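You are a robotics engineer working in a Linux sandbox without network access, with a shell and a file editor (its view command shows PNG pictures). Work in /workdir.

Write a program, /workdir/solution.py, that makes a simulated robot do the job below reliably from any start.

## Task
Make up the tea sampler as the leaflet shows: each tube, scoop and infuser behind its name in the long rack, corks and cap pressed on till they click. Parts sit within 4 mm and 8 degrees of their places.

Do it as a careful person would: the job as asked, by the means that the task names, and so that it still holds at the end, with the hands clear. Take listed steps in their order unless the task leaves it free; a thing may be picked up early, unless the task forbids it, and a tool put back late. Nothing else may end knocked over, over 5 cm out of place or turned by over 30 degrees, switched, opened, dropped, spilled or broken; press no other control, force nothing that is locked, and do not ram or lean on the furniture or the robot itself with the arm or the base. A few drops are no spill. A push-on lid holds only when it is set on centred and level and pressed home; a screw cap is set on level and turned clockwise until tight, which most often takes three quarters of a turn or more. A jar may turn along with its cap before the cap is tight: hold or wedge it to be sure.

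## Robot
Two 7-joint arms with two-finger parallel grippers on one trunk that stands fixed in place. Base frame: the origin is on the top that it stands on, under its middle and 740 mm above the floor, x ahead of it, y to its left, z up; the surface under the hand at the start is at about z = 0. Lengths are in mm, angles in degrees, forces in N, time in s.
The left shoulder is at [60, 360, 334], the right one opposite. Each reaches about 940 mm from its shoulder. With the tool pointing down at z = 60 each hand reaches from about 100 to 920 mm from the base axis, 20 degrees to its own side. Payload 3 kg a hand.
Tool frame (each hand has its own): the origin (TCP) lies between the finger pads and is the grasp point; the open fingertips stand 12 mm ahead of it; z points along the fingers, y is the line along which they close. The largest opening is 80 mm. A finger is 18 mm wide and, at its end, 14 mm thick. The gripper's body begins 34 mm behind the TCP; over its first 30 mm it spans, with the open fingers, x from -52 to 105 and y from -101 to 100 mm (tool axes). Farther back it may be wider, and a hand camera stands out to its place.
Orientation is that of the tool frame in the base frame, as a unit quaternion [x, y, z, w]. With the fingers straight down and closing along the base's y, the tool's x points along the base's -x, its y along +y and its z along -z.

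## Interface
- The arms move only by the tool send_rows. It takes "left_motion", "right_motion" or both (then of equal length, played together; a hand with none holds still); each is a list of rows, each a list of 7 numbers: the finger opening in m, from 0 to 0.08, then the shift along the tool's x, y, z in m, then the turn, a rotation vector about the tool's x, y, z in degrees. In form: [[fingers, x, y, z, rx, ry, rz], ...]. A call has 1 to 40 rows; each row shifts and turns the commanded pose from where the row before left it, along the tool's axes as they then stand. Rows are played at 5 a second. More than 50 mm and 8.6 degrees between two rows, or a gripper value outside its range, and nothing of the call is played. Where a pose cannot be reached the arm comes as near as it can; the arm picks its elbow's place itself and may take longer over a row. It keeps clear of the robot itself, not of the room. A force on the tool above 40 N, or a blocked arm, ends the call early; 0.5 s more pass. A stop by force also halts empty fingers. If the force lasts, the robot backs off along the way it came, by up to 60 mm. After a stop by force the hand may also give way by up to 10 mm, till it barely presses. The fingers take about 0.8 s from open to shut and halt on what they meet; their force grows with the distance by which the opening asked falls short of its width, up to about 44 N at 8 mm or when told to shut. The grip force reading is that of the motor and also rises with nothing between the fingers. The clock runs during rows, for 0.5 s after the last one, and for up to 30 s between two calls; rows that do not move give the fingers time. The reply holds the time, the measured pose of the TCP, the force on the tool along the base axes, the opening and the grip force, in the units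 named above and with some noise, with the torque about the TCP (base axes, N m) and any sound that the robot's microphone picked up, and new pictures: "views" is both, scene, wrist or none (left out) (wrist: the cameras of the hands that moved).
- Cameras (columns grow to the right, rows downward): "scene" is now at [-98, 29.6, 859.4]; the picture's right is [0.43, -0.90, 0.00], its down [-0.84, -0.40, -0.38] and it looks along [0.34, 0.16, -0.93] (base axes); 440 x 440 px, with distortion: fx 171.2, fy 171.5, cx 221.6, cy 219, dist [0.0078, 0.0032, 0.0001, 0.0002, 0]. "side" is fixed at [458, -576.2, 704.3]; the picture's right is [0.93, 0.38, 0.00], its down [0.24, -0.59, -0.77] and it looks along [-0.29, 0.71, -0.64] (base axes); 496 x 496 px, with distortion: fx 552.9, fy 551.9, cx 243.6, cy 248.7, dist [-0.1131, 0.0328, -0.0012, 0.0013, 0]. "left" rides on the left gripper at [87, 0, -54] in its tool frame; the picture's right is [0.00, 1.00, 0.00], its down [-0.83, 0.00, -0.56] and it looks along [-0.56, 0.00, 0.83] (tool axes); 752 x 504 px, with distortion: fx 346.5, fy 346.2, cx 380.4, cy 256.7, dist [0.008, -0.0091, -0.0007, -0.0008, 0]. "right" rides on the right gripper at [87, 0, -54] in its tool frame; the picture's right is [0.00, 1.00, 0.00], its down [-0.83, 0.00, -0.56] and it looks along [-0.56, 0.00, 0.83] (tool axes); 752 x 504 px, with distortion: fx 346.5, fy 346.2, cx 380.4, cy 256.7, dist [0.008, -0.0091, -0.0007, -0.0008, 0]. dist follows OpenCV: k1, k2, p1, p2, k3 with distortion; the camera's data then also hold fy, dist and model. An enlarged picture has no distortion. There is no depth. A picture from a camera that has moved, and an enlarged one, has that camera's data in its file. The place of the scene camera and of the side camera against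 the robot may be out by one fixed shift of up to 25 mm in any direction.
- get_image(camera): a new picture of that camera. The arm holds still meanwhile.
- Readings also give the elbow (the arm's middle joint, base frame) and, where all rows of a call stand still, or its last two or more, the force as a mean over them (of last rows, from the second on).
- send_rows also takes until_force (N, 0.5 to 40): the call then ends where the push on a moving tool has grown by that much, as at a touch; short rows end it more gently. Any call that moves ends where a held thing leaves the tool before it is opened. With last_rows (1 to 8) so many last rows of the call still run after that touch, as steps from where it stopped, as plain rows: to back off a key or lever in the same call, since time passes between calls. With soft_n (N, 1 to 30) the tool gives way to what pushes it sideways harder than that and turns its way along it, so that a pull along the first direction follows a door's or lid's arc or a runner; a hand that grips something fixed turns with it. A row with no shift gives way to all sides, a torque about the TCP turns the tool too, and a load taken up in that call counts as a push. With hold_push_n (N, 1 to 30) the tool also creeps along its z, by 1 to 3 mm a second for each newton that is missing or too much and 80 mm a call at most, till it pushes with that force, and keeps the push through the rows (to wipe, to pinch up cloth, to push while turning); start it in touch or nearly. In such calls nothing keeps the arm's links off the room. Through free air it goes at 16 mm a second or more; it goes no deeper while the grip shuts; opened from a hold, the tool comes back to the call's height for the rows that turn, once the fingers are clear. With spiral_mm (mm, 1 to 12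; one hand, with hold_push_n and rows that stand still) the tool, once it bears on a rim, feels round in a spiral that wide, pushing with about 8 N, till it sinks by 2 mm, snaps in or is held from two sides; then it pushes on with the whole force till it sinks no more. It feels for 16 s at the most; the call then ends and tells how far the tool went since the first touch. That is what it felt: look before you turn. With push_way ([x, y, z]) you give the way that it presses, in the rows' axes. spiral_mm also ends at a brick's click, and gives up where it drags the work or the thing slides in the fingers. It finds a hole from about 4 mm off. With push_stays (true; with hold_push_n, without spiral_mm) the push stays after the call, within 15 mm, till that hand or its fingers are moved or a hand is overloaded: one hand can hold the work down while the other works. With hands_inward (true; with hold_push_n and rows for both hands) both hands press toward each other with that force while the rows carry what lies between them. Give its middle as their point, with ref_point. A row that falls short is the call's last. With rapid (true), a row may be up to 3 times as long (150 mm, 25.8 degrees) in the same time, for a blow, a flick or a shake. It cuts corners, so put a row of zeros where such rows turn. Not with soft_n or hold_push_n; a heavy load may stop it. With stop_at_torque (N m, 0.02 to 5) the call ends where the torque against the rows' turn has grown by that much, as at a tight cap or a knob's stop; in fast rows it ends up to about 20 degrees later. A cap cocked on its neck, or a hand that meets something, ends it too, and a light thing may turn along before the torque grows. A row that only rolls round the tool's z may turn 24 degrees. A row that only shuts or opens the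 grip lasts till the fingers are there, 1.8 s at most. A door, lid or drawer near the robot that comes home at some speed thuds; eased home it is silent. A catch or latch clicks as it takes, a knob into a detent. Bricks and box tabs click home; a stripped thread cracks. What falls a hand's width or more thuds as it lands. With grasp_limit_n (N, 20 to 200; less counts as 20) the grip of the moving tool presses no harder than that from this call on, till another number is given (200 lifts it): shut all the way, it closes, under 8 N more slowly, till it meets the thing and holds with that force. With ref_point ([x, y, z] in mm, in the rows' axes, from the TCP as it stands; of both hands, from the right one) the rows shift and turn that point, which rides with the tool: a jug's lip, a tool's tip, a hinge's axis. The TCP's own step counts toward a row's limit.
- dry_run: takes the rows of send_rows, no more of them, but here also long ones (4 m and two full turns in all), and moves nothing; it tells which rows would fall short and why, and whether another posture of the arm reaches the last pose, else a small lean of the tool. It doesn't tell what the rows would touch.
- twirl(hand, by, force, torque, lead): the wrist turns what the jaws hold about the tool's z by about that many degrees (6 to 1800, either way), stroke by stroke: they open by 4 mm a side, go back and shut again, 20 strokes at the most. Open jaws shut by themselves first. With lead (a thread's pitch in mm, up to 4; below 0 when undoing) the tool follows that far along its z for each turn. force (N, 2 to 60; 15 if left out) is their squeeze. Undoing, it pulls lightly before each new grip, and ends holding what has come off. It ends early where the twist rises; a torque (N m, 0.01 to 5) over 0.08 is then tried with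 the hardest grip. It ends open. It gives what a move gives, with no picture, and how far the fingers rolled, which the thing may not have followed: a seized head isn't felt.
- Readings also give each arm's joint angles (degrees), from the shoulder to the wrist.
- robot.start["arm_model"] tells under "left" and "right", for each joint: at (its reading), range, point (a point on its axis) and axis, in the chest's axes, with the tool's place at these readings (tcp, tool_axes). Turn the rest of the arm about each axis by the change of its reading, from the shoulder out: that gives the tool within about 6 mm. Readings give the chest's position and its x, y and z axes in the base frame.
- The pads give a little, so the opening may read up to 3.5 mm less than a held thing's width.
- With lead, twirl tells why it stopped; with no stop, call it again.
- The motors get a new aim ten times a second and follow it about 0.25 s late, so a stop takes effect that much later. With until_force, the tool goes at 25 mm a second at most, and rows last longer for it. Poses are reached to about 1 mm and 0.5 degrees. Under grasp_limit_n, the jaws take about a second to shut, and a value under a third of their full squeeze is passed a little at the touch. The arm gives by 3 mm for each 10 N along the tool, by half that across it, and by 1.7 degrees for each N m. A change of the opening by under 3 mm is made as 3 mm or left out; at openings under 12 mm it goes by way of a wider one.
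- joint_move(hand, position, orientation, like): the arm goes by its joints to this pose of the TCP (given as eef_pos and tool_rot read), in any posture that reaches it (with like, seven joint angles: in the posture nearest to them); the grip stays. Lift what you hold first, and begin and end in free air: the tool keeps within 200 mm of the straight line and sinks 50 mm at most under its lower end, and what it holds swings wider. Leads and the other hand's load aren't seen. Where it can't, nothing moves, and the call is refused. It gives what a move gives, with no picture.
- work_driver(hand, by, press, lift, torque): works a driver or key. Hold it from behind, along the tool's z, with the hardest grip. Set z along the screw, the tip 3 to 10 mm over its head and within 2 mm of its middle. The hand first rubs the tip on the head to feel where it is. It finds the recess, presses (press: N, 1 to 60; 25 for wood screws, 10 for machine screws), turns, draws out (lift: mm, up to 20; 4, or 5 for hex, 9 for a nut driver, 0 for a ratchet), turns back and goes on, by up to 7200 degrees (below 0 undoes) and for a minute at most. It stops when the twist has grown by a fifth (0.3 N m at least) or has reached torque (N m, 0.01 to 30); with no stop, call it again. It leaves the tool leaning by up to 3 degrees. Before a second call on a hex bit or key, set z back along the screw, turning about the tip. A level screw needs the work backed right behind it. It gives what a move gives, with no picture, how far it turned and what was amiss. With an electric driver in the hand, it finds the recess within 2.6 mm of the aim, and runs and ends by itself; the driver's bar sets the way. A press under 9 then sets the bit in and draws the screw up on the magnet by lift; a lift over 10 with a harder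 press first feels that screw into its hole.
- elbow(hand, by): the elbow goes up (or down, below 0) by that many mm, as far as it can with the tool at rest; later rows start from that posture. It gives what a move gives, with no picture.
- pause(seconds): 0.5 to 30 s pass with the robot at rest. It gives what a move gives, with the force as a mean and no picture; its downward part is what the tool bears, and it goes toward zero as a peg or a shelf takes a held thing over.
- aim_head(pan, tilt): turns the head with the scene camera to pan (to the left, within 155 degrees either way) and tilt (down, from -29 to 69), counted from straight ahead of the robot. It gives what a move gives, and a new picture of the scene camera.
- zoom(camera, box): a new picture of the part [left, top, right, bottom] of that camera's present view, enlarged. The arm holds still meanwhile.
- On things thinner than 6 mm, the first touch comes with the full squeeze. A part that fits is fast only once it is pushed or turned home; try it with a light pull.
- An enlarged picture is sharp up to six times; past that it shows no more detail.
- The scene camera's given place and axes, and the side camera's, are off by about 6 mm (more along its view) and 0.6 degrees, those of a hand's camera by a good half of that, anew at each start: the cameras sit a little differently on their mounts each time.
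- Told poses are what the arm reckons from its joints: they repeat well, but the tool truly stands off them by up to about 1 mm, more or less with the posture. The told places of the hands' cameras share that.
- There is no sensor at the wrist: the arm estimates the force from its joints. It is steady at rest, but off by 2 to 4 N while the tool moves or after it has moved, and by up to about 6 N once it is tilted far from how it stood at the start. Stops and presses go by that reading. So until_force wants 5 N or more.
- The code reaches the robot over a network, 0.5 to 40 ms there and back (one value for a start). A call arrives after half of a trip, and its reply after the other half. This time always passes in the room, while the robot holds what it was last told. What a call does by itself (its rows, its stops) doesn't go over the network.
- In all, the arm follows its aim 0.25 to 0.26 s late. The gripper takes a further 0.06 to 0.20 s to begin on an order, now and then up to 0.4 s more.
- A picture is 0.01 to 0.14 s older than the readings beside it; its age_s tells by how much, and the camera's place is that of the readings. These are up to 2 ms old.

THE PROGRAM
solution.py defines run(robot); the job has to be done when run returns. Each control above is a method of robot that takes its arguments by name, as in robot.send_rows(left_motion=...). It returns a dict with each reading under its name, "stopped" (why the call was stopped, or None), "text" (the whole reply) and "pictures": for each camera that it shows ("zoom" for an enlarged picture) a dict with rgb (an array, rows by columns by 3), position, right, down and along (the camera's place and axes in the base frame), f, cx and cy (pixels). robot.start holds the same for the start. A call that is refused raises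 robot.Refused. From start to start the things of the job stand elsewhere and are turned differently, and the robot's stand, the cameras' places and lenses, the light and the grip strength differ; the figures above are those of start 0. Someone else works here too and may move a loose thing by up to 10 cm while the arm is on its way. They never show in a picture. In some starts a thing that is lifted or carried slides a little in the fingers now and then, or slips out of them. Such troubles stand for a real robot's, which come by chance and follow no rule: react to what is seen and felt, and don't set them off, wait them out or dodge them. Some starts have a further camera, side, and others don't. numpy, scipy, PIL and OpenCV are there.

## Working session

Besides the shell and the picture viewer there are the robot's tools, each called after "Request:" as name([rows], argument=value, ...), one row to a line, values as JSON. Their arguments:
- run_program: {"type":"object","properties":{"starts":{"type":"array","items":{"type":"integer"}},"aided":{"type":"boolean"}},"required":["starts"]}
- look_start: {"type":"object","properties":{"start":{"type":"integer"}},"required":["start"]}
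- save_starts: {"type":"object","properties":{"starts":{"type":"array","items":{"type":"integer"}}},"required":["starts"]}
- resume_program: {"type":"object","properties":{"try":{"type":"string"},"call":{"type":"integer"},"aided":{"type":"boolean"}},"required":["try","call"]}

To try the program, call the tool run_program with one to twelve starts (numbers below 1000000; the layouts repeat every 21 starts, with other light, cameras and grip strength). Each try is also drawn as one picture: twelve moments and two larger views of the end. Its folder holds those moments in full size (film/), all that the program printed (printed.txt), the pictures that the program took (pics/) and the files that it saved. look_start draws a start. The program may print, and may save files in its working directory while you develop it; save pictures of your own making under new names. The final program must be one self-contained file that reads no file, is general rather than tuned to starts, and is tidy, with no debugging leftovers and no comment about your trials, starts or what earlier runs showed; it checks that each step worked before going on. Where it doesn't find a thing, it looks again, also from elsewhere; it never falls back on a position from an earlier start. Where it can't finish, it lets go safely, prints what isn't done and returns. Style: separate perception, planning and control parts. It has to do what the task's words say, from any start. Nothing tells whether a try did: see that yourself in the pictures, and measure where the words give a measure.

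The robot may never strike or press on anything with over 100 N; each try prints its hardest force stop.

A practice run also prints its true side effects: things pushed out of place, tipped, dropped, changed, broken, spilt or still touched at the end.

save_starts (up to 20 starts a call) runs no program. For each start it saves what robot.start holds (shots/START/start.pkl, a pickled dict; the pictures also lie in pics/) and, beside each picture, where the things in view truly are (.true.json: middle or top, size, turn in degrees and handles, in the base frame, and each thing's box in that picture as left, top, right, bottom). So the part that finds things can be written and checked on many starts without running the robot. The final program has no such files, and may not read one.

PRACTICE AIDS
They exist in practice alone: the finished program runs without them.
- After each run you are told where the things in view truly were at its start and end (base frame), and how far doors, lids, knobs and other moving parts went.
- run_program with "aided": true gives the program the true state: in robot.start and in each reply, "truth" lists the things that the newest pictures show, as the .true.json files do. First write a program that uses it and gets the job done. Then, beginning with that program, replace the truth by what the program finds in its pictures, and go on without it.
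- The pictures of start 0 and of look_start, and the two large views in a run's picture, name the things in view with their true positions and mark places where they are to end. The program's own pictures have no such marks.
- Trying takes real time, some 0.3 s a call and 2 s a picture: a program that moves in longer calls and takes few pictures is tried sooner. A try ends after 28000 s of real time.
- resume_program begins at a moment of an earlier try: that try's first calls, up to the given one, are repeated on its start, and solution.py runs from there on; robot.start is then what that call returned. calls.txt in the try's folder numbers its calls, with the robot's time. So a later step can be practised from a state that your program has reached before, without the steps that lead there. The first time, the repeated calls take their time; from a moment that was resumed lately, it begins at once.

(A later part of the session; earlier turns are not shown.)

```bash
cd /workdir && cat dev/src/45_plan.py dev/src/50_rig.py
```

```text
# ======================================================================== planning: carrying a part

PARK = np.array([0.0, -45, 0, 80, 0, 70, 0])  # upright, out of the other arm's way
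TRAVEL_HEIGHT = 150.0  # of the lowest point of a hand and its load
LOOK_HEIGHTS = (50.0, 28.0, 10.0)  # from how far over its goal a hand may take its last look
LEANS = (0, 15, -15, 30, -30, 10, -10, 20, -20, 25, -25, 5, -5, 35, -35, 40, -40, 45, -45, 50, -50, 55, -55, 60, -60)
RIGHTING_LEANS = (60, 75, 90, -75, 50, 70, 80, 45, 55, 65, 85, 40, -70, -80, -90, 100, -100, 110, -110)
TIP_HOLDS = ((0, 0), (4, 3), (8, -3), (4, 9))  # mm back and up: a stopper in a tight spot is taken with the very fingertips
WAYS_UP = ((0, 0), (9, 0), (0, 50), (18, 0), (9, 90), (27, 0))  # tilt and shift away from the near shoulder
GOOD, WEAK = 0.5, 0.15  # a mark that needs no bettering, and that of a last resort


class Hold:
    """How a hand holds a part that it takes at `place`.

    The lean counts from the vertical or, if the hand is `righting` a part that lies, from the part's axis.
    """

    def __init__(self, hand, kind, place, lean, righting=False, tip=(0, 0)):
        self.hand, self.kind, self.lean, self.righting, self.tip = hand, kind, lean, righting, tip
        self.key = hand, lean, righting, tip
        self.askew = place.lying and not righting
        self.opening = 2 * kind.radius + 11 + 8 * self.askew
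        self.fingers = np.concatenate(finger_parts(self.opening))
        self.up = tool_axes(0, lean)[2]
        self.grip = 0.6 * kind.height if self.askew else kind.grip - 12 - (finger_parts(0)[0] @ self.up).min()
        upward = self.axes(place, self.turns(place).flat[0])[2]
        lowest = (place.foot + self.grip * place.axes[:, 2])[2] + (self.fingers @ upward).min()
        self.shift = max(3.5 - lowest, 0) * upward  # of the TCP off the part's axis, to keep the fingers off the table
        self.shift += np.array([-tip[0] * np.sign(lean), 0, tip[1]]) @ tool_axes(0, lean)

    def turns(self, place):
        """The turns against the part with which the hand may stand at this place, in groups of near ones."""
        if place.lying and self.righting:
            return np.array([[180.0 * (self.lean < 0)]])
        if self.kind is KINDS["scoop"]:
            return np.array([[turn] for turn in np.arange(-180, 180, 7.5) if self.firmness(turn) > 0])
        return np.arange(-180.0, 180, 15)[:, None] + [0, 3, -3, 6, -6]

    def firmness(self, turn):
        """A mark for the grip, which is weak on a stopper's very edge, or with a pad on the scoop's cut-away side."""
        if self.kind is KINDS["scoop"]:
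            return np.interp(abs(np.cos(np.radians(turn))), [0.2, 0.4, 0.5], [0, WEAK, 1])
        return WEAK if self.tip is TIP_HOLDS[-1] else 1.0

    def axes(self, place, turn):
        return (place.axes if self.righting else turn_z(place.yaw)) @ tool_axes(turn, self.lean)

    def tcp(self, place, axes):
        return place.foot + self.grip * place.axes[:, 2] + axes @ self.shift

    def pose(self, place, turn):
        axes = self.axes(place, turn)
        return self.tcp(place, axes), axes

    def fits(self, width):
        """Whether shut fingers this far apart have the part as they should."""
        slack = 8.0 if self.askew else 2.0
        return -slack - 3 < width - 2 * self.kind.radius < slack

    def skew(self, turn):
        """How far the part's foot stands off along the tool's y: a pad on its cut-away side holds the scoop aslant."""
        return 4.5 * np.sin(np.radians(turn)) ** 3 * (self.kind is KINDS["scoop"])

    def body(self, tcp, axes):
        """The held part as a block, with the tool at this pose."""
        middle = (self.kind.height / 2 - self.grip) * self.up - self.shift
        return Block(tcp + axes @ middle, (3, 3, self.kind.height / 2 - self.kind.radius + 5),
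                     axes @ tool_axes(0, self.lean).T, self.kind.radius - 2)

    def load(self):
        kind = self.kind
        centres = (np.linspace(kind.radius, kind.height - kind.radius, 4) - self.grip)[:, None] * self.up - self.shift
        return Load(np.c_[centres, np.full(4, kind.radius)], self.up, 20.0 if kind is TUBE else 180.0)


@dataclass
class Stance:
    """How a hand stands at a place, and the posture over it where its travel ends."""
    turn: float
    hover: np.ndarray
    look: float  # from this height it takes its last look and comes straight down
    sight: float  # how much that look shows
    mark: float


@dataclass
class Carry:
    """One hand's way to take a part to `target`."""
    hold: Hold
    target: Place
    pick: Stance
    put: Stance
    merit: float

    @property
    def mark(self):
        return min(self.pick.mark, self.put.mark)


class Planner:
    """Plans how one part gets from where it is to another place, the arms being at `joints`."""

    def __init__(self, scene, part, joints):
        self.scene, self.part, self.joints = scene, part, joints
        self.solids, self.screens = scene.solids(part), scene.screens(part)
        self.known = {}

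    def room(self, hold, tcp, axes):
        """For each of these poses 1 if the hand has ample room there, 0 or less if it has none."""
        near = [block for block in self.solids + ROBOT_BLOCKS if block.distance(tcp[0] + 40 * UP) < 160]
        fingers, body = (points @ axes.swapaxes(1, 2) + tcp[:, None] for points in (hold.fingers, HAND_BODY))
        close = [block for block in near if block.distance(tcp[0]) < 80] + [TOP]
        balls = ZONE_BALLS[:, :3] @ axes.swapaxes(1, 2) + tcp[:, None]
        marks = [np.ones(len(tcp)), (least_distance(fingers, close) - 1.5) / 3.5,
                 np.interp(least_distance(body, near + [TOP, self.scene.ground]), [-15, -2, 3, 7], [-4, 0, 0.1, 1]),
                 *(((zone.distance(balls) - ZONE_BALLS[:, 3]).min(1) + 4) / 14 for zone in ZONES[hold.hand])]
        marks += [(norm(turn_of(axes @ its_axes.T)) + norm((tcp - its_tcp)[:, :2]) - 10) / 30
                  for hand, its_tcp, its_axes in self.scene.barred if hand == hold.hand]
        return np.min(marks, 0)

    def sight(self, hold, place, tcp, axes, loaded, look):
        """How much the camera sees, from `look` mm higher, of what the hand is making for."""
        kind, screens = self.part.kind, self.screens
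        eye = tcp + look * UP + axes @ CAMERA_PLACE
        if loaded and not place.hole:
            return 1.0
        if loaded:
            host = self.scene.at(place.hole) if kind.plug else None
            screens = self.scene.screens(host or self.part) + [hold.body(tcp + look * UP, axes)]
            kind, place = (host.kind, host.place) if host else (None, place)
        if kind is TUBE and norm((eye - place.foot)[:2]) < 35:
            return 0.0
        outline = (kind.outline((eye - place.foot) @ place.axes) if kind
                   else Outline.circle(place.depth * UP, HOLES[place.hole][1]))
        if not outline.lighter.any():
            return 0.0
        points = outline.placed(place.foot, place.axes).points[::2]
        local = (points - eye) @ axes @ CAMERA_AXES
        screens = [block for block in screens if block.distance((eye + points[0]) / 2) < 150]
        return np.mean((np.abs(local[:, :2]) < [1.0, 0.66] * local[:, 2:]).all(1) & in_sight(eye, points, screens + [TOP]))

    def stances(self, hold, place, loaded):
        """The usable stances at this place, for taking the part or, if `loaded`, for bringing it."""
        key = hold.key, place, loaded
            self.known[key] = [stance for turns in hold.turns(place) for stance in self.stances_near(hold, place, loaded, turns)]

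    def stances_near(self, hold, place, loaded, turns):
        """The stances with the roomiest of these turns."""
        all_axes = np.array([hold.axes(place, turn) for turn in turns])
        tcps = hold.tcp(place, all_axes)
        rooms = self.room(hold, tcps[:1], all_axes[:1])
        if rooms[0] < -3 or not len(postures(hold.hand, tcps[0], all_axes[0])):
            return []
        if rooms[0] < 1:
            rooms = self.room(hold, tcps, all_axes)
        turn, tcp, axes, room = (values[rooms.argmax()] for values in (turns, tcps, all_axes, rooms))
        space = Space(hold.hand, PARK, self.solids)
        low = postures(hold.hand, tcp, axes) if room > 0 else []
        comfort = space.comfort(low[None], hand_too=False) if len(low) else np.zeros(0)
        low = [low[i] for i in np.argsort(-comfort)[:24] if comfort[i] > 0]
        if not low:
            return []
        looks = np.array(LOOK_HEIGHTS) + place.depth if loaded else np.array(LOOK_HEIGHTS[:1])
        for look in looks:
            sight = self.sight(hold, place, tcp, axes, loaded, look)
            if sight > 0.4:
                break
        near = follow(hold.hand, low, tcp + look * UP, axes, step=40.0)
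        marks = np.minimum(space.comfort(np.concatenate([[low], near]), hand_too=False), min(room, 0.2 + 0.8 * sight, hold.firmness(turn)))
        found = []
        for top, top_axes, leeway in self.ways_up(hold, tcp + look * UP, axes):
            path = follow(hold.hand, near[-1], top, top_axes, step=40.0)
            risen = np.minimum(space.comfort(path, hand_too=False), np.minimum(marks, leeway))
            found += [Stance(turn, hover, look, sight, mark) for hover, mark in zip(path[-1], risen) if mark > 0]
            if risen.max() >= min(marks.max(), GOOD):
                break
        return found

    def ways_up(self, hold, tcp, axes):
        """Hover poses over this pose, each with a mark for the way there: straight up, or off the near shoulder."""
        balls = hold.load().balls
        away = at_height(tcp - WRIST_TO_TCP * axes[:, 2] - SHOULDER * [1, -np.sign(tcp[1]), 1], 0)
        away /= norm(away)
        for tilt, shift in WAYS_UP:
            if tilt > hold.load().tilt:
                continue
            turn = tilt * np.cross(UP, away)
            upward = (turn_by(turn) @ axes)[2]
            lowest = tcp[2] + min((np.r_[HAND_BODY, hold.fingers] @ upward).min(), (balls[:, :3] @ upward - balls[:, 3]).min())
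            shares = np.array([0.15, 0.3, 0.5, 0.75, 1.0])
            tcps = tcp + shares[:, None] * (max(TRAVEL_HEIGHT - lowest, 0) * UP + shift * away)
            all_axes = turn_by(shares[:, None] * turn) @ axes
            leeway = 1.0
            if tilt or shift:
                carried = least_distance(balls[:, :3] @ all_axes.swapaxes(1, 2) + tcps[:, None], self.solids + ROBOT_BLOCKS)
                leeway = min(self.room(hold, tcps, all_axes).min(), (carried.min() - hold.kind.radius - 3) / 5, 0.6)
            if leeway > 0:
                yield tcps[-1], all_axes[-1], leeway

    def carry(self, hold, origin, target, floor):
        """The best carry with this hold and a mark over `floor`, or None."""
        ends = {(origin, False): [], (target, True): []}
        for end in sorted(ends, key=lambda end: (hold.key, *end) not in self.known):
            ends[end] = [stance for stance in self.stances(hold, *end) if stance.mark > floor]
            if not ends[end]:
                return None
        picks, puts = ends.values()
        (mark_a, turn_a, hover_a), (mark_b, turn_b, hover_b) = (
            [np.array([getattr(stance, name) for stance in stances]) for name in ("mark", "turn", "hover")]
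            for stances in (picks, puts))
        merit = (np.minimum(np.minimum(mark_a[:, None], mark_b), 0.7) + 0.1 * (mark_a[:, None] + mark_b)
                 - joint_distance(hover_a[:, None], hover_b) / 1500 - abs(hold.lean) / 300 - hold.tip[0] / 60
                 - joint_distance(hover_a, self.joints[hold.hand])[:, None] / 2000)
        if self.part.name == "scoop" or hold.askew:
            twist = np.abs(turn_a[:, None] - turn_b)
            merit = np.where(twist > 3, -np.inf, merit - twist / 30)
        a, b = np.unravel_index(merit.argmax(), merit.shape)
        return Carry(hold, target, picks[a], puts[b], merit[a, b]) if np.isfinite(merit[a, b]) else None

    def direct(self, origin, target, floor=0.0):
        """The best carry by either hand with a mark over `floor`, or None."""
        best = None
        for holds in self.holds(origin, origin.lying and not target.lying, not target.hole):
            if max(best.mark if best else 0, floor) >= min(GOOD, holds[0].firmness(0)):
                break
            for carry in filter(None, (self.carry(hold, origin, target, floor) for hold in holds)):
                if not best or carry.merit > best.merit:
                    best = carry
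        return best

    def holds(self, place, righting, tips_too):
        """Pairs of holds, one for each hand, the plainest first."""
        for tip in TIP_HOLDS if tips_too and self.part.kind.plug and not place.lying else TIP_HOLDS[:1]:
            for lean in RIGHTING_LEANS if righting else LEANS:
                yield [Hold(hand, self.part.kind, place, lean, righting, tip) for hand in HANDS]

    def ease(self):
        """The mark, up to GOOD, of the best way to take the part where it is."""
        best = 0.0
        for holds in self.holds(self.part.place, False, True):
            if best >= min(GOOD, holds[0].firmness(0)):
                break
            best = max([best] + [stance.mark for hold in holds for stance in self.stances(hold, self.part.place, False)])
        return min(best, GOOD)

    def stopovers(self, target):
        """Places where the part can be set down to be taken anew, those that both hands reach best first."""
        scene, part = self.scene, self.part
        if part.kind is TUBE:
            places = [scene.seat(hole) for hole in TEAS if hole != target.hole and not scene.at(hole)]
            return sorted(places, key=lambda place: abs(place.foot[1]))[:4]
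        if part.kind.plug:
            spots = free_spots(scene, self.solids)[:3]
            if part.place.lying:
                return [on_table(part.kind, spot, 90, yaw) for spot in spots for yaw in (0, 90, 180, 270)]
            return [Place(spot) for spot in spots]
        return [replace(part.place, yaw=part.place.yaw + turn) for turn in range(30, 360, 30)]

    def plan(self, target):
        """The carry that takes the part to the target or, if that is much easier, to a stopover; or None."""
        best = self.direct(self.part.place, target)
        to_beat = best.mark + 0.15 if best else 0.0
        for stopover in self.stopovers(target):
            if to_beat >= GOOD:
                break
            second = self.direct(stopover, target, to_beat)
            first = second and self.direct(self.part.place, stopover, to_beat)
            if first:
                best, to_beat = first, min(first.mark, second.mark) + 0.1
        return best


def free_spots(scene, solids):
    """Spots on the bare table before the robot, well apart, those with most room around them first."""
    grid = grid_of(np.array([[180.0, -260], [480, 260]]), 10.0)
    spots = np.concatenate([grid, np.full(grid.shape[:2] + (1,), 30.0)], -1)
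    room = np.min([block.distance(spots) for block in solids if block is not TOP] + [scene.ground.distance(spots) + 15], 0)
    score = np.where(room > 40, np.minimum(room, 110) - np.abs(grid[..., 1]) / 10, 0)
    return [at_height(grid[cell], 0) for cell in peaks(score, grid, 0, 50)]


def candidates(scene, name, hole):
    """The parts of this name that may go to the hole; of corks first the one that leaves all with short ways."""
    parts = [part for part in scene.named(name) if not (part.kind.plug and part.place.hole)]
    if len(parts) < 2:
        return parts
    holes = [tea for tea in TEAS if not scene.at(tea, stopper=True)]
    cost = np.array([[norm(part.middle - scene.seat(other).foot) ** 2 for other in holes] for part in parts])
    allotted = {parts[i]: holes[j] for i, j in zip(*linear_sum_assignment(cost))}
    return sorted(parts, key=lambda part: (allotted.get(part) != hole, norm(part.middle - scene.seat(hole).foot)))


def early_carry(scene, stopper, joints):
    """The carry that brings a stopper into the open, if the filled rack would make it harder to take; else None."""
    filled = copy.copy(scene)
    filled.parts = [Part(part.name, scene.seat(part.name)) if part.kind is TUBE or (stopper.name == "cap" and not part.kind.plug)
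                    else part for part in scene.parts]
    late = Planner(filled, stopper, joints).ease()
    if late >= GOOD:
        return None
    planner = Planner(scene, stopper, joints)
    return next(filter(None, (planner.direct(stopper.place, place, late + 0.05) for place in planner.stopovers(None))), None)


# ======================================================================== control

class Setback(Exception):
    """A step did not work out; the job looks again and tries anew."""


class Rethink(Setback):
    """A plan turned out not to fit, with nothing disturbed; the job plans anew."""


class Rig:
    """The robot's controls in terms of poses in the base frame, with its latest readings."""

    def __init__(self, robot):
        self.robot, self.reading = robot, robot.start
        self.aim = {hand: self.pose(hand) for hand in HANDS}  # the commanded pose, from which rows go on
        self.opening = {hand: min(self.width(hand), 80.0) for hand in HANDS}
        self.mount = {hand: np.zeros(6) for hand in HANDS}
        self.fault = None  # why the last rows did not get to their end
        self.clicked = False  # set when a click is heard

    def pose(self, hand):
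        return (np.array(self.reading[f"{hand}_eef_pos"], float),
                Rotation.from_quat(self.reading[f"{hand}_tool_rot"]).as_matrix())

    def joints(self, hand):
        return np.array(self.reading[f"{hand}_joint angles"], float)

    def force(self, hand):
        return np.array(self.reading.get(f"{hand}_mean force", self.reading[f"{hand}_ft_force"]), float)

    def width(self, hand):
        return self.reading[f"{hand}_width"]

    def rows(self, hand, position, axes, step, most=40):
        """The rows of a straight move from the commanded pose."""
        start, start_axes = self.aim[hand]
        turn = turn_of(start_axes.T @ axes)
        count = min(int(max(norm(position - start) / step, norm(turn) / 7)) + 1, most)
        shifts = [(position - start) @ start_axes @ turn_by(turn * i / count) / 1000 for i in range(count)]
        return [[self.opening[hand] / 1000, *(np.r_[shift, turn] / count).tolist()] for shift in shifts]

    def reaches(self, hand, position, axes):
        """Whether the robot would make this straight move in full."""
        return "fall short" not in self.robot.dry_run(**{f"{hand}_motion": self.rows(hand, position, axes, 10.0)})["text"]

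    def line(self, hand, position=None, axes=None, opening=None, step=40.0, rest=0, **options):
        """Moves the TCP straight to a pose, `step` mm a row, and rests for some rows. False if it didn't get there."""
        start, start_axes = self.aim[hand]
        position, axes = start if position is None else position, start_axes if axes is None else axes
        if opening is not None:
            self.opening[hand] = opening
        motion = self.rows(hand, position, axes, step, 40 - rest) + [[self.opening[hand] / 1000] + [0.0] * 6] * rest
        self.reading = self.robot.send_rows(**{f"{hand}_motion": motion}, **options)
        self.clicked |= any(sound in str(self.reading.get("heard")) for sound in ("snap", "click"))
        self.fault = self.reading["stopped"] or ("out of reach" if "out of reach" in self.reading["text"] else None)
        if not self.fault:
            self.aim[hand] = position, axes
        elif "row's line" in self.fault:
            share = (self.pose(hand)[0] - start) @ (position - start) / max(norm(position - start) ** 2, 1e-6)
            self.aim[hand] = start + share * (position - start), start_axes @ turn_by(share * turn_of(start_axes.T @ axes))
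        else:
            self.aim[hand] = self.pose(hand)
        return not self.fault

    def look(self, hand, position=None, **options):
        """The hand camera's view, taken at rest after a straight move to `position`, if one is given."""
        if not self.line(hand, position, rest=1, views="wrist", **options):
            raise Setback(self.fault)
        return View(self.reading["pictures"][hand], self.pose(hand)[0], self.width(hand), self.mount[hand])

    def swing(self, hand, joints):
        """Goes to a posture, or the robot's nearest one, by a joint move. False if the robot refused it."""
        position, axes = tool_pose(hand, joints)
        try:
            self.reading = self.robot.joint_move(hand=hand, position=position.tolist(), like=joints.tolist(),
                                                 orientation=Rotation.from_matrix(axes).as_quat().tolist())
        except self.robot.Refused:
            return False
        if self.reading["stopped"]:
            self.aim[hand] = self.pose(hand)
            raise Setback(self.reading["stopped"])
        self.aim[hand] = position, axes
        return True
```

```bash
cd /workdir && cat dev/src/60_skills.py dev/src/70_job.py
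```

```text
TOUCH = 7.0  # N: a guarded move ends at this push
SEEN, GLIMPSED = 0.45, 0.35  # shares of an outline that tell where a thing is, and that it is there
# Where a hole is felt for, one after the other: along and across the jaws.
FEEL = sorted((np.array([1.7 * (i + j % 2 / 2), 1.6 * j]) for i in range(-4, 5) for j in range(-3, 4)),
              key=lambda offset: norm(offset * [1, 1.2]))[:35]


class Worker:
    """Moves the arms about the scene, and takes and sets parts."""

    def __init__(self, rig, scene):
        self.rig, self.scene = rig, scene
        self.rng = np.random.default_rng(0)
        self.held = None  # the part in a hand, how it is held, and the stance in which it was taken
        self.way_back = None  # for a hand that is down among the things: the hand, a clear height, and its hover

    # ------------------------------------------------------------ travelling and looking

    def space(self, hand, load=None):
        return Space(hand, self.rig.joints(other_hand(hand)), self.scene.airspace(), load)

    def step_to(self, space, joints):
        """One leg of a route, by a joint move or else straight. True if it ends in about this posture."""
        rig, hand = self.rig, space.hand
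        pose = tool_pose(hand, joints)
        if not rig.swing(hand, joints) and space.comfort(follow(hand, rig.joints(hand), *pose))[0] > 0 and rig.reaches(hand, *pose):
            self.move(hand, *pose, step=30.0)
        return np.abs(rig.joints(hand) - joints).max() < 20 and norm(rig.pose(hand)[0] - pose[0]) < 10

    def travel(self, hand, goals, load=None):
        """Goes to the first of these postures to which a way is found. False if there is none."""
        space = self.space(hand, load)
        for attempt, goal in enumerate((goals * 6)[:6]):
            path = space.route(self.rig.joints(hand), goal, self.rng, attempt >= 3, 25.0 - 2.5 * attempt)
            note("route", hand, path and len(path))
            if path and all(self.step_to(space, joints) for joints in path):
                return True
        return False

    def park(self, hand):
        if np.abs(self.rig.joints(hand) - PARK).max() > 15 and not self.travel(hand, [PARK]):
            raise Setback(f"the {hand} arm finds no way back")

    def look_at(self, hand, target, distance, slant, yaw):
        """A list of the view of this target, empty if the hand gets to no such vantage."""
        self.park(other_hand(hand))
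        goals = vantages(self.space(hand), self.rig.joints(hand), target, distance, slant, yaw)
        return [self.rig.look(hand, opening=80.0)] if self.travel(hand, goals) else []

    def sight_part(self, part, view, reach, screens):
        """How much of the part's outline shows near its place in this view. Corrects the place if that is enough."""
        place, support = locate([view], part.kind, part.place, screens, reach)
        note("see", part.name, (place.foot - part.place.foot).round(1), round(support, 2))
        if support > SEEN:
            part.place = replace(place, foot=at_height(place.foot, part.place.foot[2]))
        return support

    def sight_target(self, part, target, view, screens):
        """The target as this view shows it, and how much of its outline shows."""
        scene, host = self.scene, self.scene.at(target.hole)
        if part.kind.plug:
            support = self.sight_part(host, view, 5.0, screens + scene.screens(host))
            return replace(target, foot=at_height(host.place.foot, target.foot[2])), support
        pose, support = locate_rack([view], scene, target.hole, screens + scene.screens(part))
        before = scene.seat(target.hole).foot
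        if support > SEEN:
            scene.move_rack(pose)
        note("rack", (scene.seat(target.hole).foot - before).round(1), round(support, 2))
        return scene.seat(target.hole), support

    def shows_from_elsewhere(self, part):
        hand = HANDS[int(part.middle[1] < 0)]
        return any(self.sight_part(part, view, 6.0, self.scene.screens(part)) > SEEN
                   for yaw in (0, 70, -70) for view in self.look_at(hand, part.middle, 280, 22, yaw))

    def check_attitude(self, part):
        """Takes note of how a part in the rack is turned, and of a flaw if it leans or faces amiss."""
        seat = self.scene.seat(part.place.hole)
        hand = HANDS[int(seat.foot[1] < 0)]
        views = [view for swing in (-25, 25)
                 for view in self.look_at(hand, seat.foot + 100 * UP, 200, 35, seat.yaw + 180 + swing)]
        fit = views and attitude(views, part.kind, seat)
        note("attitude", fit and (fit.values.round(1), round(fit.support, 2)))
        if fit and fit.support > SEEN and norm(fit.values) > 5.5:
            part.place, part.flaw = replace(seat, yaw=seat.yaw + fit.values[2]), "sits askew"

    # ------------------------------------------------------------ going down and up

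    def move(self, hand, position=None, axes=None, **options):
        if not self.rig.line(hand, position, axes, **options):
            raise Setback(self.rig.fault)

    def bar(self, hand, tcp, axes, setback):
        """Gives up a pose for good."""
        self.scene.barred.append((hand, tcp, axes))
        raise setback

    def check_reach(self, hand, tcp, axes):
        if not self.rig.reaches(hand, tcp, axes):
            self.bar(hand, tcp, axes, Rethink("out of reach"))

    def hover(self, hold, stance, place, load=None):
        if not self.travel(hold.hand, [stance.hover], load):
            self.bar(hold.hand, *hold.pose(place, stance.turn), Rethink("no way there"))

    def draw_near(self, hand, stance, tcp, axes):
        """From the stance's hover to where the hand takes its last look over this pose."""
        self.check_reach(hand, tcp + stance.look * UP, axes)
        self.way_back = hand, tcp[2] + stance.look, stance.hover
        self.move(hand, tcp + stance.look * UP, axes, step=20.0)

    def lift(self):
        """Straight up to where the hand took its last look."""
        hand, height, _ = self.way_back
        tcp = self.rig.aim[hand][0]
        self.move(hand, at_height(tcp, max(tcp[2], height)), step=15.0)

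    def return_to_hover(self):
        (hand, _, hover), self.way_back = self.way_back, None
        self.move(hand, *tool_pose(hand, hover), step=25.0)

    # ------------------------------------------------------------ taking

    def holding(self):
        return bool(self.held) and self.rig.width(self.held[1].hand) > 8

    def check_hold(self):
        if not self.holding():
            raise Setback("the part has slipped out")

    def check_lie(self, stopper, views, screens):
        """Takes note if a stopper stands or lies otherwise than was thought."""
        before = locate(views, stopper.kind, stopper.place, screens, 2.0)[1]
        if before < 0.7:
            place, support = settle_stopper(views, stopper.kind, stopper.middle, screens)
            note("lie", round(before, 2), round(support, 2), place)
            if support > max(before + 0.1, 0.6):
                stopper.place = place
                raise Rethink(f"the {stopper.name} lies otherwise")

    def approach(self, part, hold, stance):
        """Brings the open hand close over the part, and corrects the part's place by what the camera sees."""
        rig, hand, screens = self.rig, hold.hand, self.scene.screens(part)
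        self.hover(hold, stance, part.place)
        views = [rig.look(hand, opening=hold.opening)]
        first = self.sight_part(part, views[0], 6.0, screens)
        self.draw_near(hand, stance, *hold.pose(part.place, stance.turn))
        views.append(rig.look(hand))
        last = self.sight_part(part, views[1], 3.5, screens)
        if stance.sight > 0.4:
            if part.kind.plug:
                self.check_lie(part, views, screens)
            if last < SEEN if part.kind.plug else max(first, last) < GLIMPSED:
                self.bar(hand, *hold.pose(part.place, stance.turn), Setback(f"the {part.name} is not where it was"))

    def take(self, part, hold, stance):
        rig, hand = self.rig, hold.hand
        self.approach(part, hold, stance)
        tcp, axes = hold.pose(part.place, stance.turn)
        self.move(hand, tcp + 32 * UP, axes, step=12.0)
        self.check_reach(hand, tcp, axes)
        if not rig.line(hand, tcp, step=5.0, until_force=TOUCH) and norm(rig.pose(hand)[0] - tcp) > 2.5:
            self.bar(hand, tcp, axes, Setback(f"something is in the way to the {part.name}"))
        self.move(hand, opening=0.0, rest=1)
        note("grip", rig.width(hand), (rig.pose(hand)[0] - tcp).round(1), rig.force(hand), rig.reading[f"{hand}_finger_force"])
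        if not hold.fits(rig.width(hand)):
            self.move(hand, opening=hold.opening, rest=3)
            raise Setback(f"the fingers missed the {part.name}")
        self.held = part, hold, stance
        self.lift()
        self.return_to_hover()
        self.check_hold()

    # ------------------------------------------------------------ setting

    def bring(self, part, hold, stance, target):
        """Carries the held part over the target and lines it up. Gives the target as it was seen."""
        rig, hand, supports = self.rig, hold.hand, []
        self.hover(hold, stance, target, hold.load())
        self.check_hold()
        for last in (False, True):
            tcp, axes = hold.pose(target, stance.turn)
            if last:
                self.draw_near(hand, stance, tcp, axes)
                self.check_reach(hand, tcp, axes)
            if target.hole and (last or norm(rig.pose(hand)[0] - tcp - stance.look * UP) > 20):
                view = rig.look(hand)
                target, support = self.sight_target(part, target, view, [hold.body(view.tcp, view.tool_axes)])
                supports.append(support)
        self.check_hold()
        if supports and max(supports) < GLIMPSED and stance.sight > 0.4:
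            self.bar(hand, tcp, axes, Setback(f"the place for the {part.name} is not where it was"))
        return target

    def feel_in(self, hand, depth, tcp, axes):
        """Lowers the held part till it is well under a rim `depth` over its goal, feeling about for the hole."""
        rig = self.rig
        aside = np.array([np.cross(axes[:, 1], UP), axes[:, 1]])
        above = min(rig.pose(hand)[0][2] - tcp[2], depth + 16)
        for offset in FEEL:
            spot = tcp + offset @ aside
            self.move(hand, spot + above * UP, axes, step=12.0)
            rig.line(hand, spot + 0.5 * UP, step=3.0, until_force=TOUCH)
            self.check_hold()
            height = rig.pose(hand)[0][2] - tcp[2]
            note("feel", tuple(offset.round(1).tolist()), (rig.pose(hand)[0] - tcp).round(1), rig.force(hand))
            if height < 0.6 * depth or not depth:
                return spot
            above = max(height, depth) + 6
            self.move(hand, spot + above * UP)
        raise Setback("the part doesn't go in")

    def press(self, hand, home, limit):
        """Pushes straight down on the spot `home`, ever harder up to `limit` N, till a click is heard."""
        rig, aim = self.rig, home - 3 * UP
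        while not rig.clicked and aim[2] > home[2] - 30:
            aim = aim - 1.5 * UP
            free = rig.line(hand, aim, step=2.0, rest=1)
            off = rig.pose(hand)[0] - home
            note("press", round(home[2] - aim[2]), off.round(1), rig.force(hand), rig.reading.get("heard"))
            if not free or rig.force(hand)[2] > limit or off[2] < -4:
                break
            aim = aim - 0.7 * at_height(off, 0)  # the arm gives sideways too
        self.move(hand, at_height(home, rig.pose(hand)[0][2]))

    def press_from_above(self, hand, stopper):
        """Presses a stopper that sits loosely in its place with the shut fingertips."""
        tcp, axes = self.rig.aim[hand]
        tip = finger_parts(0)[0] * [1, 0, 1] @ axes.T
        home = stopper.place.foot + stopper.kind.height * UP - tip[tip[:, 2] < tip[:, 2].min() + 1].mean(0)
        self.move(hand, at_height(tcp, home[2] + 16), step=12.0)
        self.move(hand, home + 16 * UP, opening=0.0, rest=5)
        self.rig.line(hand, home, step=2.0, until_force=TOUCH)
        self.press(hand, at_height(home, self.rig.pose(hand)[0][2]), 34.0)

    def set_down(self, part, hold, stance, target):
        rig, hand = self.rig, hold.hand
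        target = self.bring(part, hold, stance, target)
        tcp, axes = hold.pose(target, stance.turn)
        rig.clicked, to_press = False, bool(part.kind.plug and target.hole)
        tcp = self.feel_in(hand, target.depth, tcp - hold.skew(stance.turn) * axes[:, 1], axes)
        if to_press:
            self.press(hand, tcp, 25.0)
        self.move(hand, opening=hold.opening, rest=2)
        part.place, self.held = target, None
        for _ in range(2):
            if to_press and not rig.clicked:
                self.press_from_above(hand, part)
        part.flaw = "has not clicked" if to_press and not rig.clicked else None
        self.lift()
        there = (to_press and rig.clicked) or self.sight_part(part, rig.look(hand), 5.0, self.scene.screens(part)) > SEEN
        self.return_to_hover()
        if not there and not self.shows_from_elsewhere(part):
            self.scene.parts.remove(part)
            raise Setback(f"the {part.name} is not where it was put")

    def carry(self, part, carry):
        self.park(other_hand(carry.hold.hand))
        self.take(part, carry.hold, carry.pick)
        self.set_down(part, carry.hold, carry.put, carry.target)
        if part.name == "scoop" and part.place.hole:
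            self.check_attitude(part)

    # ------------------------------------------------------------ after a setback

    def clear_hands(self):
        """The hand goes back up, and what it still holds goes back to where it came from."""
        if self.way_back:
            self.lift()
            self.return_to_hover()
        if self.holding():
            part, hold, stance = self.held
            self.set_down(part, hold, stance, part.place)
        self.held = None

    def let_go(self):
        """Lowers what a hand still holds till it rests on something, opens the fingers and lifts the hand."""
        if self.holding():
            rig, hand = self.rig, self.held[1].hand
            tcp = rig.pose(hand)[0]
            rig.line(hand, at_height(tcp, 15.0), step=6.0, until_force=TOUCH)
            rig.line(hand, opening=self.held[1].opening, rest=3)
            rig.line(hand, tcp, step=15.0)
        self.held = None

    def withdraw(self):
        """Empties the hands, come what may, and takes the arms out of the way."""
        with suppress(Setback):
            self.clear_hands()
        self.let_go()
        with suppress(Setback):
            self.clear_hands()
            for hand in HANDS:
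                self.park(hand)


# ======================================================================== the job

STEPS = ([(tea, tea) for tea in TEAS] + [("cork", tea) for tea in TEAS]
         + [("scoop", "scoop"), ("infuser", "infuser"), ("cap", "infuser")])  # which part goes to which hole
SURVEY = {"left": (600, 350, 100), "right": (-400, -180, 40)}  # where across the table each hand looks
SURVEY_ANGLES = ((6, 0), (28, 75), (28, -75), (25, 0))  # slant and yaw of the camera, survey after survey
RACK_ANGLES = (((30, 90), (10, 0), (30, -90)), ((25, 45), (25, -45), (20, 135)), ((35, 0), (15, -90), (15, 90)))


class Job:
    def __init__(self, robot):
        self.rig, self.scene = Rig(robot), Scene()
        self.worker = Worker(self.rig, self.scene)

    def joints(self):
        return {hand: self.rig.joints(hand) for hand in HANDS}

    # ------------------------------------------------------------ finding things

    def survey(self, slant, yaw):
        """Each hand's views of the table."""
        return {hand: [view for y in places for view in self.worker.look_at(hand, np.array([285.0, y, 0]), 500, slant, yaw)]
                for hand, places in SURVEY.items()}

    def calibrate_hand(self, hand, wide, pose):
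        """Finds how this hand's camera sits. Gives the rack's pose and the close views of it."""
        close = []
        for angles in RACK_ANGLES:
            close += [view for angle in angles for view in self.worker.look_at(hand, at_height(pose, RACK_TOP), 280, *angle)]
            fit = calibrate(close + wide[1:], pose)
            note("calibrated", fit.values[:9].round(2).tolist(), round(fit.support, 2))
            if fit.support > 0.6:
                self.rig.mount[hand] = fit.values[:6]
                for view in wide:
                    view.set_mount(self.rig.mount[hand])
                return fit.values[6:9], close
        raise Setback(f"the {hand} camera gives no clear view of the rack")

    def find_everything(self):
        """Looks over the table, and again from elsewhere, till the rack and all parts are found."""
        scene, wide = self.scene, {hand: [] for hand in HANDS}
        for angles in SURVEY_ANGLES:
            wide = {hand: wide[hand] + more for hand, more in self.survey(*angles).items()}
            views = wide["left"] + wide["right"]
            if scene.rack is None:
                pose, close = find_rack(views), []
                if pose is None:
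                    continue
                for hand in reversed(HANDS):
                    pose, own = self.calibrate_hand(hand, wide[hand], pose)
                    close += own
                scene.rack = right_way_round(close, pose)
            scene.ground = Ground(views)
            scene.leaflets = find_leaflets(scene.ground)
            read_stands(views, scene)
            read_stoppers(views, scene)
            note("parts", len(scene.parts))
            if not scene.missing():
                return
        if set(scene.missing()) - {"cork", "cap"}:  # a stopper may still come to light when the stands are empty
            raise Setback("not found: " + ", ".join(["the rack"] if scene.rack is None else scene.missing()))

    def find_stoppers_again(self):
        """Looks over the table anew, as stoppers may have dropped or been moved."""
        views = []
        for angles in SURVEY_ANGLES:
            views += sum(self.survey(*angles).values(), [])
            read_stoppers(views, self.scene)
            note("again", len(self.scene.parts), [(p.middle.round().tolist(), p.place.lying) for p in self.scene.parts if p.kind.plug and not p.place.hole])
            if not {"cork", "cap"} & set(self.scene.missing()):
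                return

    # ------------------------------------------------------------ the steps

    def make_room(self):
        """Brings those stoppers into the open that the filled rack would hem in."""
        for stopper in [part for part in self.scene.parts if part.kind.plug]:
            carry = early_carry(self.scene, stopper, self.joints())
            if carry:
                note("EARLY", stopper.name, stopper.place.foot.round(), carry.hold.key, carry.pick.turn, round(carry.mark, 2), round(carry.pick.sight, 2))
                self.worker.carry(stopper, carry)

    def filled(self, name, hole):
        part = self.scene.at(hole, stopper=bool(KINDS[name].plug))
        return part if part and part.name == name else None

    def deliver(self, name, hole):
        """Brings a part of this name to the hole, by way of a stopover where that is needed."""
        for _ in range(4):
            part = self.filled(name, hole)
            if part and (part.kind.plug or not part.flaw):
                return
            target = self.scene.seat(hole, name if KINDS[name].plug else None)
            plans = ((part, Planner(self.scene, part, self.joints()).plan(target)) for part in candidates(self.scene, name, hole))
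            part, carry = next((plan for plan in plans if plan[1]), (None, None))
            if not carry:
                raise Setback(f"no {name} found that can be brought to its place")
            note("CARRY", part.name, part.place.foot.round(), "to", carry.target.hole, carry.hold.key, carry.pick.turn, carry.put.turn, round(carry.mark, 2), round(carry.pick.sight, 2), round(carry.put.sight, 2))
            self.worker.carry(part, carry)
        if not self.filled(name, hole):
            raise Rethink(f"the {name} got no further than a stopover")

    def persist(self, action, *arguments):
        """Carries out an action. After a setback it clears the hands, looks again and tries anew, a few times."""
        patience, in_doubt = 6.0, False
        while True:
            try:
                self.worker.clear_hands()
                if in_doubt and self.scene.ground:
                    self.find_stoppers_again()
                in_doubt = False
                return action(*arguments)
            except Setback as setback:
                note("SETBACK", arguments, setback); print("SETBACK", *arguments, round(self.rig.reading["time_s"]), str(setback)[:50])
                in_doubt |= not isinstance(setback, Rethink)
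                patience -= 0.4 if isinstance(setback, Rethink) else 1.0
                if patience <= 0:
                    raise

    def run(self):
        for hand in HANDS:
            x, y, _ = self.rig.pose(hand)[0]
            self.rig.line(hand, np.array([min(x, 500), y, 380]))
        try:
            self.persist(self.find_everything)
            self.persist(self.make_room)
            for step in STEPS:
                self.persist(self.deliver, *step)
        except Setback as setback:
            print("Stopped:", setback)
        self.worker.withdraw()
        self.report()

    def report(self):
        left = [f"{name} to the {hole} hole" for name, hole in STEPS if not self.filled(name, hole)]
        left += [f"the {part.name} at the {part.place.hole} hole {part.flaw}" for part in self.scene.parts if part.flaw]
        print("Not done: " + "; ".join(left) if left else "The tea sampler is made up.")


def run(robot):
    Job(robot).run()
```

```bash
cd /workdir && cat dev/dropdata.py dev/an45.py dev/data.py dev/drop.py dev/log.py dev/sub.py dev/surv_test.py
```

```text
import sys,re; sys.path.insert(0,'dev')
from data import *
exec(src()); np.set_printoptions(precision=1,suppress=True,linewidth=200)
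def dataset(run):
    M=mounts(run); V={}; T={}
    for i,t,c,p,r in shots(run):
        if t and c in M:
            v=View(withrgb(p),np.array(r[c+'_eef_pos']),r[c+'_width'],M[c]); v.index=i; V.setdefault(t,[]).append(v)
    rows=[l for l in open(run+'/printed.txt').read().split('\n') if '[' in l and 'SETBACK' not in l]
    for i,l in enumerate(rows):
        name,rest=l.split(' ['); n=[float(x) for x in re.findall(r'-?[\d.]+',rest)]
        if 'cork' in name: T['close%d'%i]=n
    return V,T
RUNS=sorted(glob.glob('runs/023_start*'))
if __name__=='__main__':
    from mont import montage
    ims=[]
    for run in RUNS:
        V,T=dataset(run)
        for t,n in T.items():
            if n[4]>10:
                c=np.array(n[:3]); sv=min(V['survey'],key=lambda v:norm(v.project(c)-v.centre))
                for v in V.get(t,[])[:2]+[sv]:
                    im=draw(v,[],c,half=32*v.scale(c),size=150); cv2.putText(im,'%s %s %d'%(run[14:],t[5:],n[4]),(2,12),0,.4,(0,255,0)); ims.append(im)
    montage(ims,9,'v/a.png',150)
import sys; sys.path.insert(0,'dev')
from dropdata import *
def parts_seen(kind,place,eye):
    r=kind.radius
    pts=np.concatenate([ring(rad,z,n) for z,R in [(2,r-3),(kind.plug-3,r-3),(kind.plug+2.5,r),(kind.plug+8,r),(kind.height-2.5,r)] for rad,n in ((R-2,14),(R/2.2,6))])
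    way=(eye-place.foot)@place.axes; steps=np.arange(1,38,1.)
    rays=pts[:,None]+(steps[:,None]-1)*way/norm(way)
    plug,head=(((Can(np.zeros(3),*s).distance(rays)<0)*steps).max(1) for s in ((0,kind.plug,r-3),(kind.plug,kind.height,r)))
    return pts@place.axes.T+place.foot,plug>head
def feats(view,spot,pts):
    ringc,sh=view.colours(ring(30,0)+at_height(spot,0)); d=norm(tint(ringc)-view.wood); ref=np.median(ringc[np.argsort(d)[:14]],0)
    s=view.scale(at_height(spot,13)); im=cv2.GaussianBlur(view.rgb,(0,0),1.0*s)
    return np.log((sample(im,view.project(pts))+8)/(ref+8))
if __name__=='__main__':
  K=KINDS['cork']
  for run in RUNS:
    V,T=dataset(run); H=[];P=[];B=[];HU=[]
    for t,n in T.items():
        vs=V.get(t,[])
        if not vs: continue
        c=np.array(n[:3]); tilt=90*round(n[4]/90); best=None
        for yaw in (range(0,360,10) if tilt==90 else [0]):
            pl=on_table(K,c,tilt,yaw); F=[];L=[]
            for v in vs: pts,l=parts_seen(K,pl,v.position); F.append(feats(v,c,pts)); L.append(l)
            F,L=np.concatenate(F),np.concatenate(L); s=F[L,2].sum()-F[~L,2].sum()
            if not best or s>best[0]: best=s,F,L
        _,F,L=best; (H if tilt else HU).append(F[~L]); P.append(F[L])
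        for v in vs:
            o=seen_from(v,K.outline,on_table(K,c).foot,np.eye(3)); 
            if tilt==0: B.append(feats(v,c,o.points+3.5*(o.points-c)/norm(o.points-c)[:,None]))
    def st(X):
        if not X: return ''
        X=np.concatenate(X); Y=np.c_[X[:,1],X[:,0]-X[:,1],X[:,2]-X[:,1]]
        return ' '.join('%d/%d/%d'%tuple(100*np.percentile(y,[10,50,90])) for y in Y.T)
    print(run[14:],'up',st(HU),'| head',st(H),'| plug',st(P),'| around',st(B))
import pickle, glob, os, json, cv2, numpy as np
def shots(run):
    """yield (index, tag, camera, picture dict, last readings)"""
    log=pickle.load(open(run+'/log.pkl','rb'))
    files=sorted(glob.glob(run+'/pics/*.png')); byn={}
    metas=[(f,json.load(open(f[:-4]+'.json'))) for f in files]
    last=None; k=0; out=[]
    for i,(n,a,r,t) in enumerate(log):
        if 'left_eef_pos' in r: last=r
        for cam,p in r['pics'].items():
            for j,(f,m) in enumerate(metas):
                if f.endswith('_'+cam+'.png') and np.allclose(m['position'],p['position']) and m.get('age_s')==p.get('age_s') and m['f']==p['f'] and m['cx']==p['cx']:
                    metas.pop(j); pic=dict(p); pic['file']=f
                    out.append((i,t,a.get('camera',cam),pic,last)); break
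    return out
def withrgb(p):
    p=dict(p); p['rgb']=cv2.imread(p['file'])[:,:,::-1].copy(); return p
def truth(run):
    log=pickle.load(open(run+'/log.pkl','rb')); return log[0][2].get('truth')
def src(*names):
    return ''.join(open(f).read() for f in sorted(glob.glob('/workdir/dev/src/*.py')) if not names or any(os.path.basename(f).startswith(n) for n in names))
def views(G,run,hand,tags=None,mount=np.zeros(6)):
    out=[]
    for i,t,c,p,r in shots(run):
        if c==hand and (tags is None or t in tags):
            v=G['View'](withrgb(p),np.array(r[c+'_eef_pos']),r[c+'_width'],mount); v.index=i; v.tag=t; v.file=p['file']; v.r=r; out.append(v)
    return out
def draw(view,outlines,centre=None,half=60,size=400,gain=1.0):
    uv=[view.project(o.points if hasattr(o,'points') else o) for o in outlines]
    c=np.concatenate(uv).mean(0) if centre is None else view.project(centre)
    s=size/(2*half); M=np.array([[s,0,size/2-s*c[0]],[0,s,size/2-s*c[1]]])
    im=cv2.warpAffine(np.clip(view.rgb*gain,0,255).astype(np.uint8)[:,:,::-1].copy(),M,(size,size),flags=cv2.INTER_CUBIC)
    for k,U in enumerate(uv):
        for u in U: cv2.circle(im,tuple(np.round(((u-c)*s+size/2)*4).astype(int).tolist()),5,[(0,255,0),(255,0,255),(255,255,0)][k%3],-1,cv2.LINE_AA,2)
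    return im
def survey(G,n,tags=('survey',)):
    M=pickle.load(open('/workdir/dev/m13.pkl','rb'))[n]; run='/workdir/runs/%s_start%d'%('013' if n<33 else '014',n)
    return [v for h in ('left','right') for v in views(G,run,h,tags,M[h])],truth(run),M['pose']
def mounts(run):
    import re
    t=open(run+'/notes.txt').read(); m=re.findall(r'calibrated \[([^\]]*)\]',t); return {h:np.array(x.replace(',',' ').split(),float)[:6] for h,x in zip(('right','left'),m)}
def view_at(G,run,*calls):
    M=mounts(run); out={}
    for i,t,c,p,r in shots(run):
        if i in calls and c in M:
            v=G['View'](withrgb(p),np.array(r[c+'_eef_pos']),r[c+'_width'],M[c]); v.index=i; v.r=r; v.hand=c; out[i]=v
    return [out[i] for i in calls]


def _job(robot):
    job=Job(robot); g=job.rig; w=job.worker; sc=job.scene; rng=np.random.default_rng(int(abs(g.pose('left')[0][1])*10))
    for h in HANDS:
        p=g.pose(h)[0]; g.line(h,np.array([min(p[0],500),p[1],380]))
    job.persist(job.find_everything)
    _pk.dump(sc,open('scene0.pkl','wb')) if False else None
    truth={}
    def keep():
        for n,k,r,t in robot.log[-12:]:
            pass
    parts=[p for p in sc.parts if p.kind.plug and not p.place.lying]+[sc.named(n)[0] for n in rng.choice(TEAS,2,replace=False)]+[sc.named(rng.choice(['scoop','infuser']))[0]]
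    for part in parts:
        P=Planner(sc,part,job.joints()); found=None
        for holds in list(P.holds(part.place,False,False))[:5]:
            for hold in holds:
                for s in P.stances(hold,part.place,False):
                    if s.mark>.5: found=hold,s
            if found: break
        if not found: continue
        hold,s=found
        try:
            w.park(other_hand(hold.hand)); w.take(part,hold,s)
            p=g.aim[hold.hand][0]; g.line(hold.hand,p+[rng.normal()*6,rng.normal()*6,-rng.uniform(0,60)]); g.line(hold.hand,p,opening=hold.opening+10,step=15); w.held=None
            note('DROP',part.name,part.place.foot.round())
        except Setback as e: note('SETBACK',e); w.withdraw()
    robot.tag='survey'; job.survey(*SURVEY_ANGLES[0])
    seen={}
    for n,k,r,t in robot.log:
        if t=='survey':
            for e in r.get('truth') or []:
                if 'cork' in e['name'] or e.get('tilt',0)>10: seen[tuple(np.round(np.array(e['centre'])/15))]=e
    robot.tag='survey2'; job.survey(*SURVEY_ANGLES[1])
    for i,e in enumerate(seen.values()):
        print(e['name'],e['centre'],e['yaw'],e.get('tilt')); c=np.array(e['centre']); robot.tag='close%d'%i
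        if c[2]>0:
            for yaw in (50,-50): w.look_at(HANDS[int(c[1]<0)],c,260,20,yaw)
    w.withdraw()
_run=_job


# ---- development logging
import pickle as _pk, time as _tm, os as _os
class _Spy:
    def __init__(s, robot):
        s._r = robot; s.Refused = robot.Refused; s.start = robot.start; s.log = []
        s._keep('start', {}, robot.start)
    def _keep(s, name, k, r):
        d = {a: b for a, b in r.items() if a != 'pictures'}
        d['pics'] = {c: {a: b for a, b in p.items() if a != 'rgb'} for c, p in r.get('pictures', {}).items()}
        s.log.append((name, k, d, getattr(s, 'tag', None)))
    def __getattr__(s, name):
        if name.startswith('_') or name == 'tag': raise AttributeError(name)
        f = getattr(s._r, name)
        def call(**k):
            try: r = f(**k)
            except s.Refused as e:
                note('REFUSED', name, e); s.log.append((name, k, {'refused': str(e), 'pics': {}}, None)); raise
            s._keep(name, k, r)
            if r.get('stopped') and 'as was asked' not in r['stopped']: note('STOPPED', name, r['stopped'][:120])
            if r.get('heard') and r['heard'] != 'snap': note('HEARD', r['heard'])
            if 'out of reach' in r['text'] or 'fall short' in r['text']: note('SHORT', [l[:200] for l in r['text'].split('\n') if 'short' in l])
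            if name == 'joint_move' and np.abs(np.array(r[k['hand'] + '_joint angles']) - k['like']).max() > 15: note('POSTURE', np.round(k['like']), np.round(r[k['hand'] + '_joint angles']))
            return r
        return call
_notes = []; _spy = []
def note(*a):
    _notes.append('%d %s' % (len(_spy[0].log) - 1, ' '.join(str(x) for x in a))); open('notes.txt', 'a').write(_notes[-1] + '\n')
_run = run
def run(robot):
    np.set_printoptions(suppress=True, linewidth=200); spy = _Spy(robot); _spy[:] = [spy]; t = _tm.time(); c = _tm.process_time()
    try: _run(spy)
    finally:
        _pk.dump(spy.log, open('log.pkl', 'wb')); note('real', round(_tm.time() - t), 'cpu', round(_tm.process_time() - c))
def sub(p,a,b,n=1):
    p='/workdir/dev/src/'+p+('' if p.endswith('.py') else '.py')
    s=open(p).read(); assert s.count(a)==n,(p,a,s.count(a)); open(p,'w').write(s.replace(a,b))
import sys,time; sys.path.insert(0,'dev')
from data import *
exec(src()); np.set_printoptions(precision=2,suppress=True,linewidth=200)
for n in map(int,sys.argv[1:]):
    V,T,pose=survey(globals(),n); old=pickle.load(open('dev/sc%d.pkl'%n,'rb')); t0=time.time()
    sc=Scene(); sc.rack=old.rack; sc.ground=Ground(V); sc.leaflets=find_leaflets(sc.ground); read_stands(V,sc)
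    log=[]; _s=settle_stopper
    def settle_stopper(*a):
        r=_s(*a); log.append(round(r[1],2)); return r
    read_stoppers(V,sc); settle_stopper=_s
    d=max(min(norm(p.middle-o.middle) for o in old.named(p.name)) for p in sc.parts)
    print(n%21,len(sc.parts),len(sc.leaflets),'lying',sum(p.place.lying for p in sc.parts),'moved',round(d,1),np.array(sorted(log)[::-1][7:]),round(time.time()-t0),flush=True)
    pickle.dump(sc,open('dev/sd%d.pkl'%n,'wb'))
```

```bash
cd /workdir && export OMP_NUM_THREADS=1 && sed -i "s/        if not X: return ''/        if not X or not sum(map(len,X)): return ''/" dev/an45.py && timeout 500 python3 dev/an45.py; python3 dev/dropdata.py
```

```text
1 up -87/-60/-47 6/12/17 -4/4/11 | head  | plug  | around -35/-14/0 -1/0/2 -3/0/3
10 up -94/-77/-61 12/16/19 -4/2/7 | head -90/-75/-36 5/16/21 -9/0/14 | plug -24/4/22 -6/-1/3 11/17/24 | around -63/-13/-4 0/0/5 -5/0/1
11 up -73/-57/-47 7/12/15 -9/3/11 | head -82/-67/-47 2/11/17 -8/1/13 | plug -15/11/30 -6/-3/0 11/18/23 | around -38/-16/6 -1/0/2 -5/0/2
14 up -78/-66/-53 8/13/17 -3/4/12 | head -86/-68/-23 1/8/13 -10/0/13 | plug -2/14/27 -7/-2/1 11/16/22 | around -29/-19/-4 -1/1/2 -2/0/3
2 up -87/-63/-49 10/14/18 -6/3/8 | head -81/-68/-27 2/14/18 -6/4/22 | plug -18/1/18 -5/0/3 11/16/23 | around -35/-16/-3 0/1/3 -3/0/1
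3 up -78/-62/-42 9/13/16 -4/3/11 | head -73/-58/-36 4/11/18 -7/1/12 | plug -31/-1/25 -6/0/2 8/13/19 | around -32/-15/-1 -1/0/2 -2/1/4
5 up -80/-53/-42 7/13/18 -5/3/12 | head -71/-59/-41 3/11/18 -11/5/16 | plug -20/5/33 -6/-3/1 11/16/20 | around -33/-16/-2 -2/0/2 -2/0/3
9 up -92/-76/-56 11/16/18 -5/1/6 | head -75/-62/-47 5/12/17 -4/4/14 | plug -19/-2/16 -4/-1/1 11/15/19 | around -59/-21/-8 0/2/5 -7/-2/0
```

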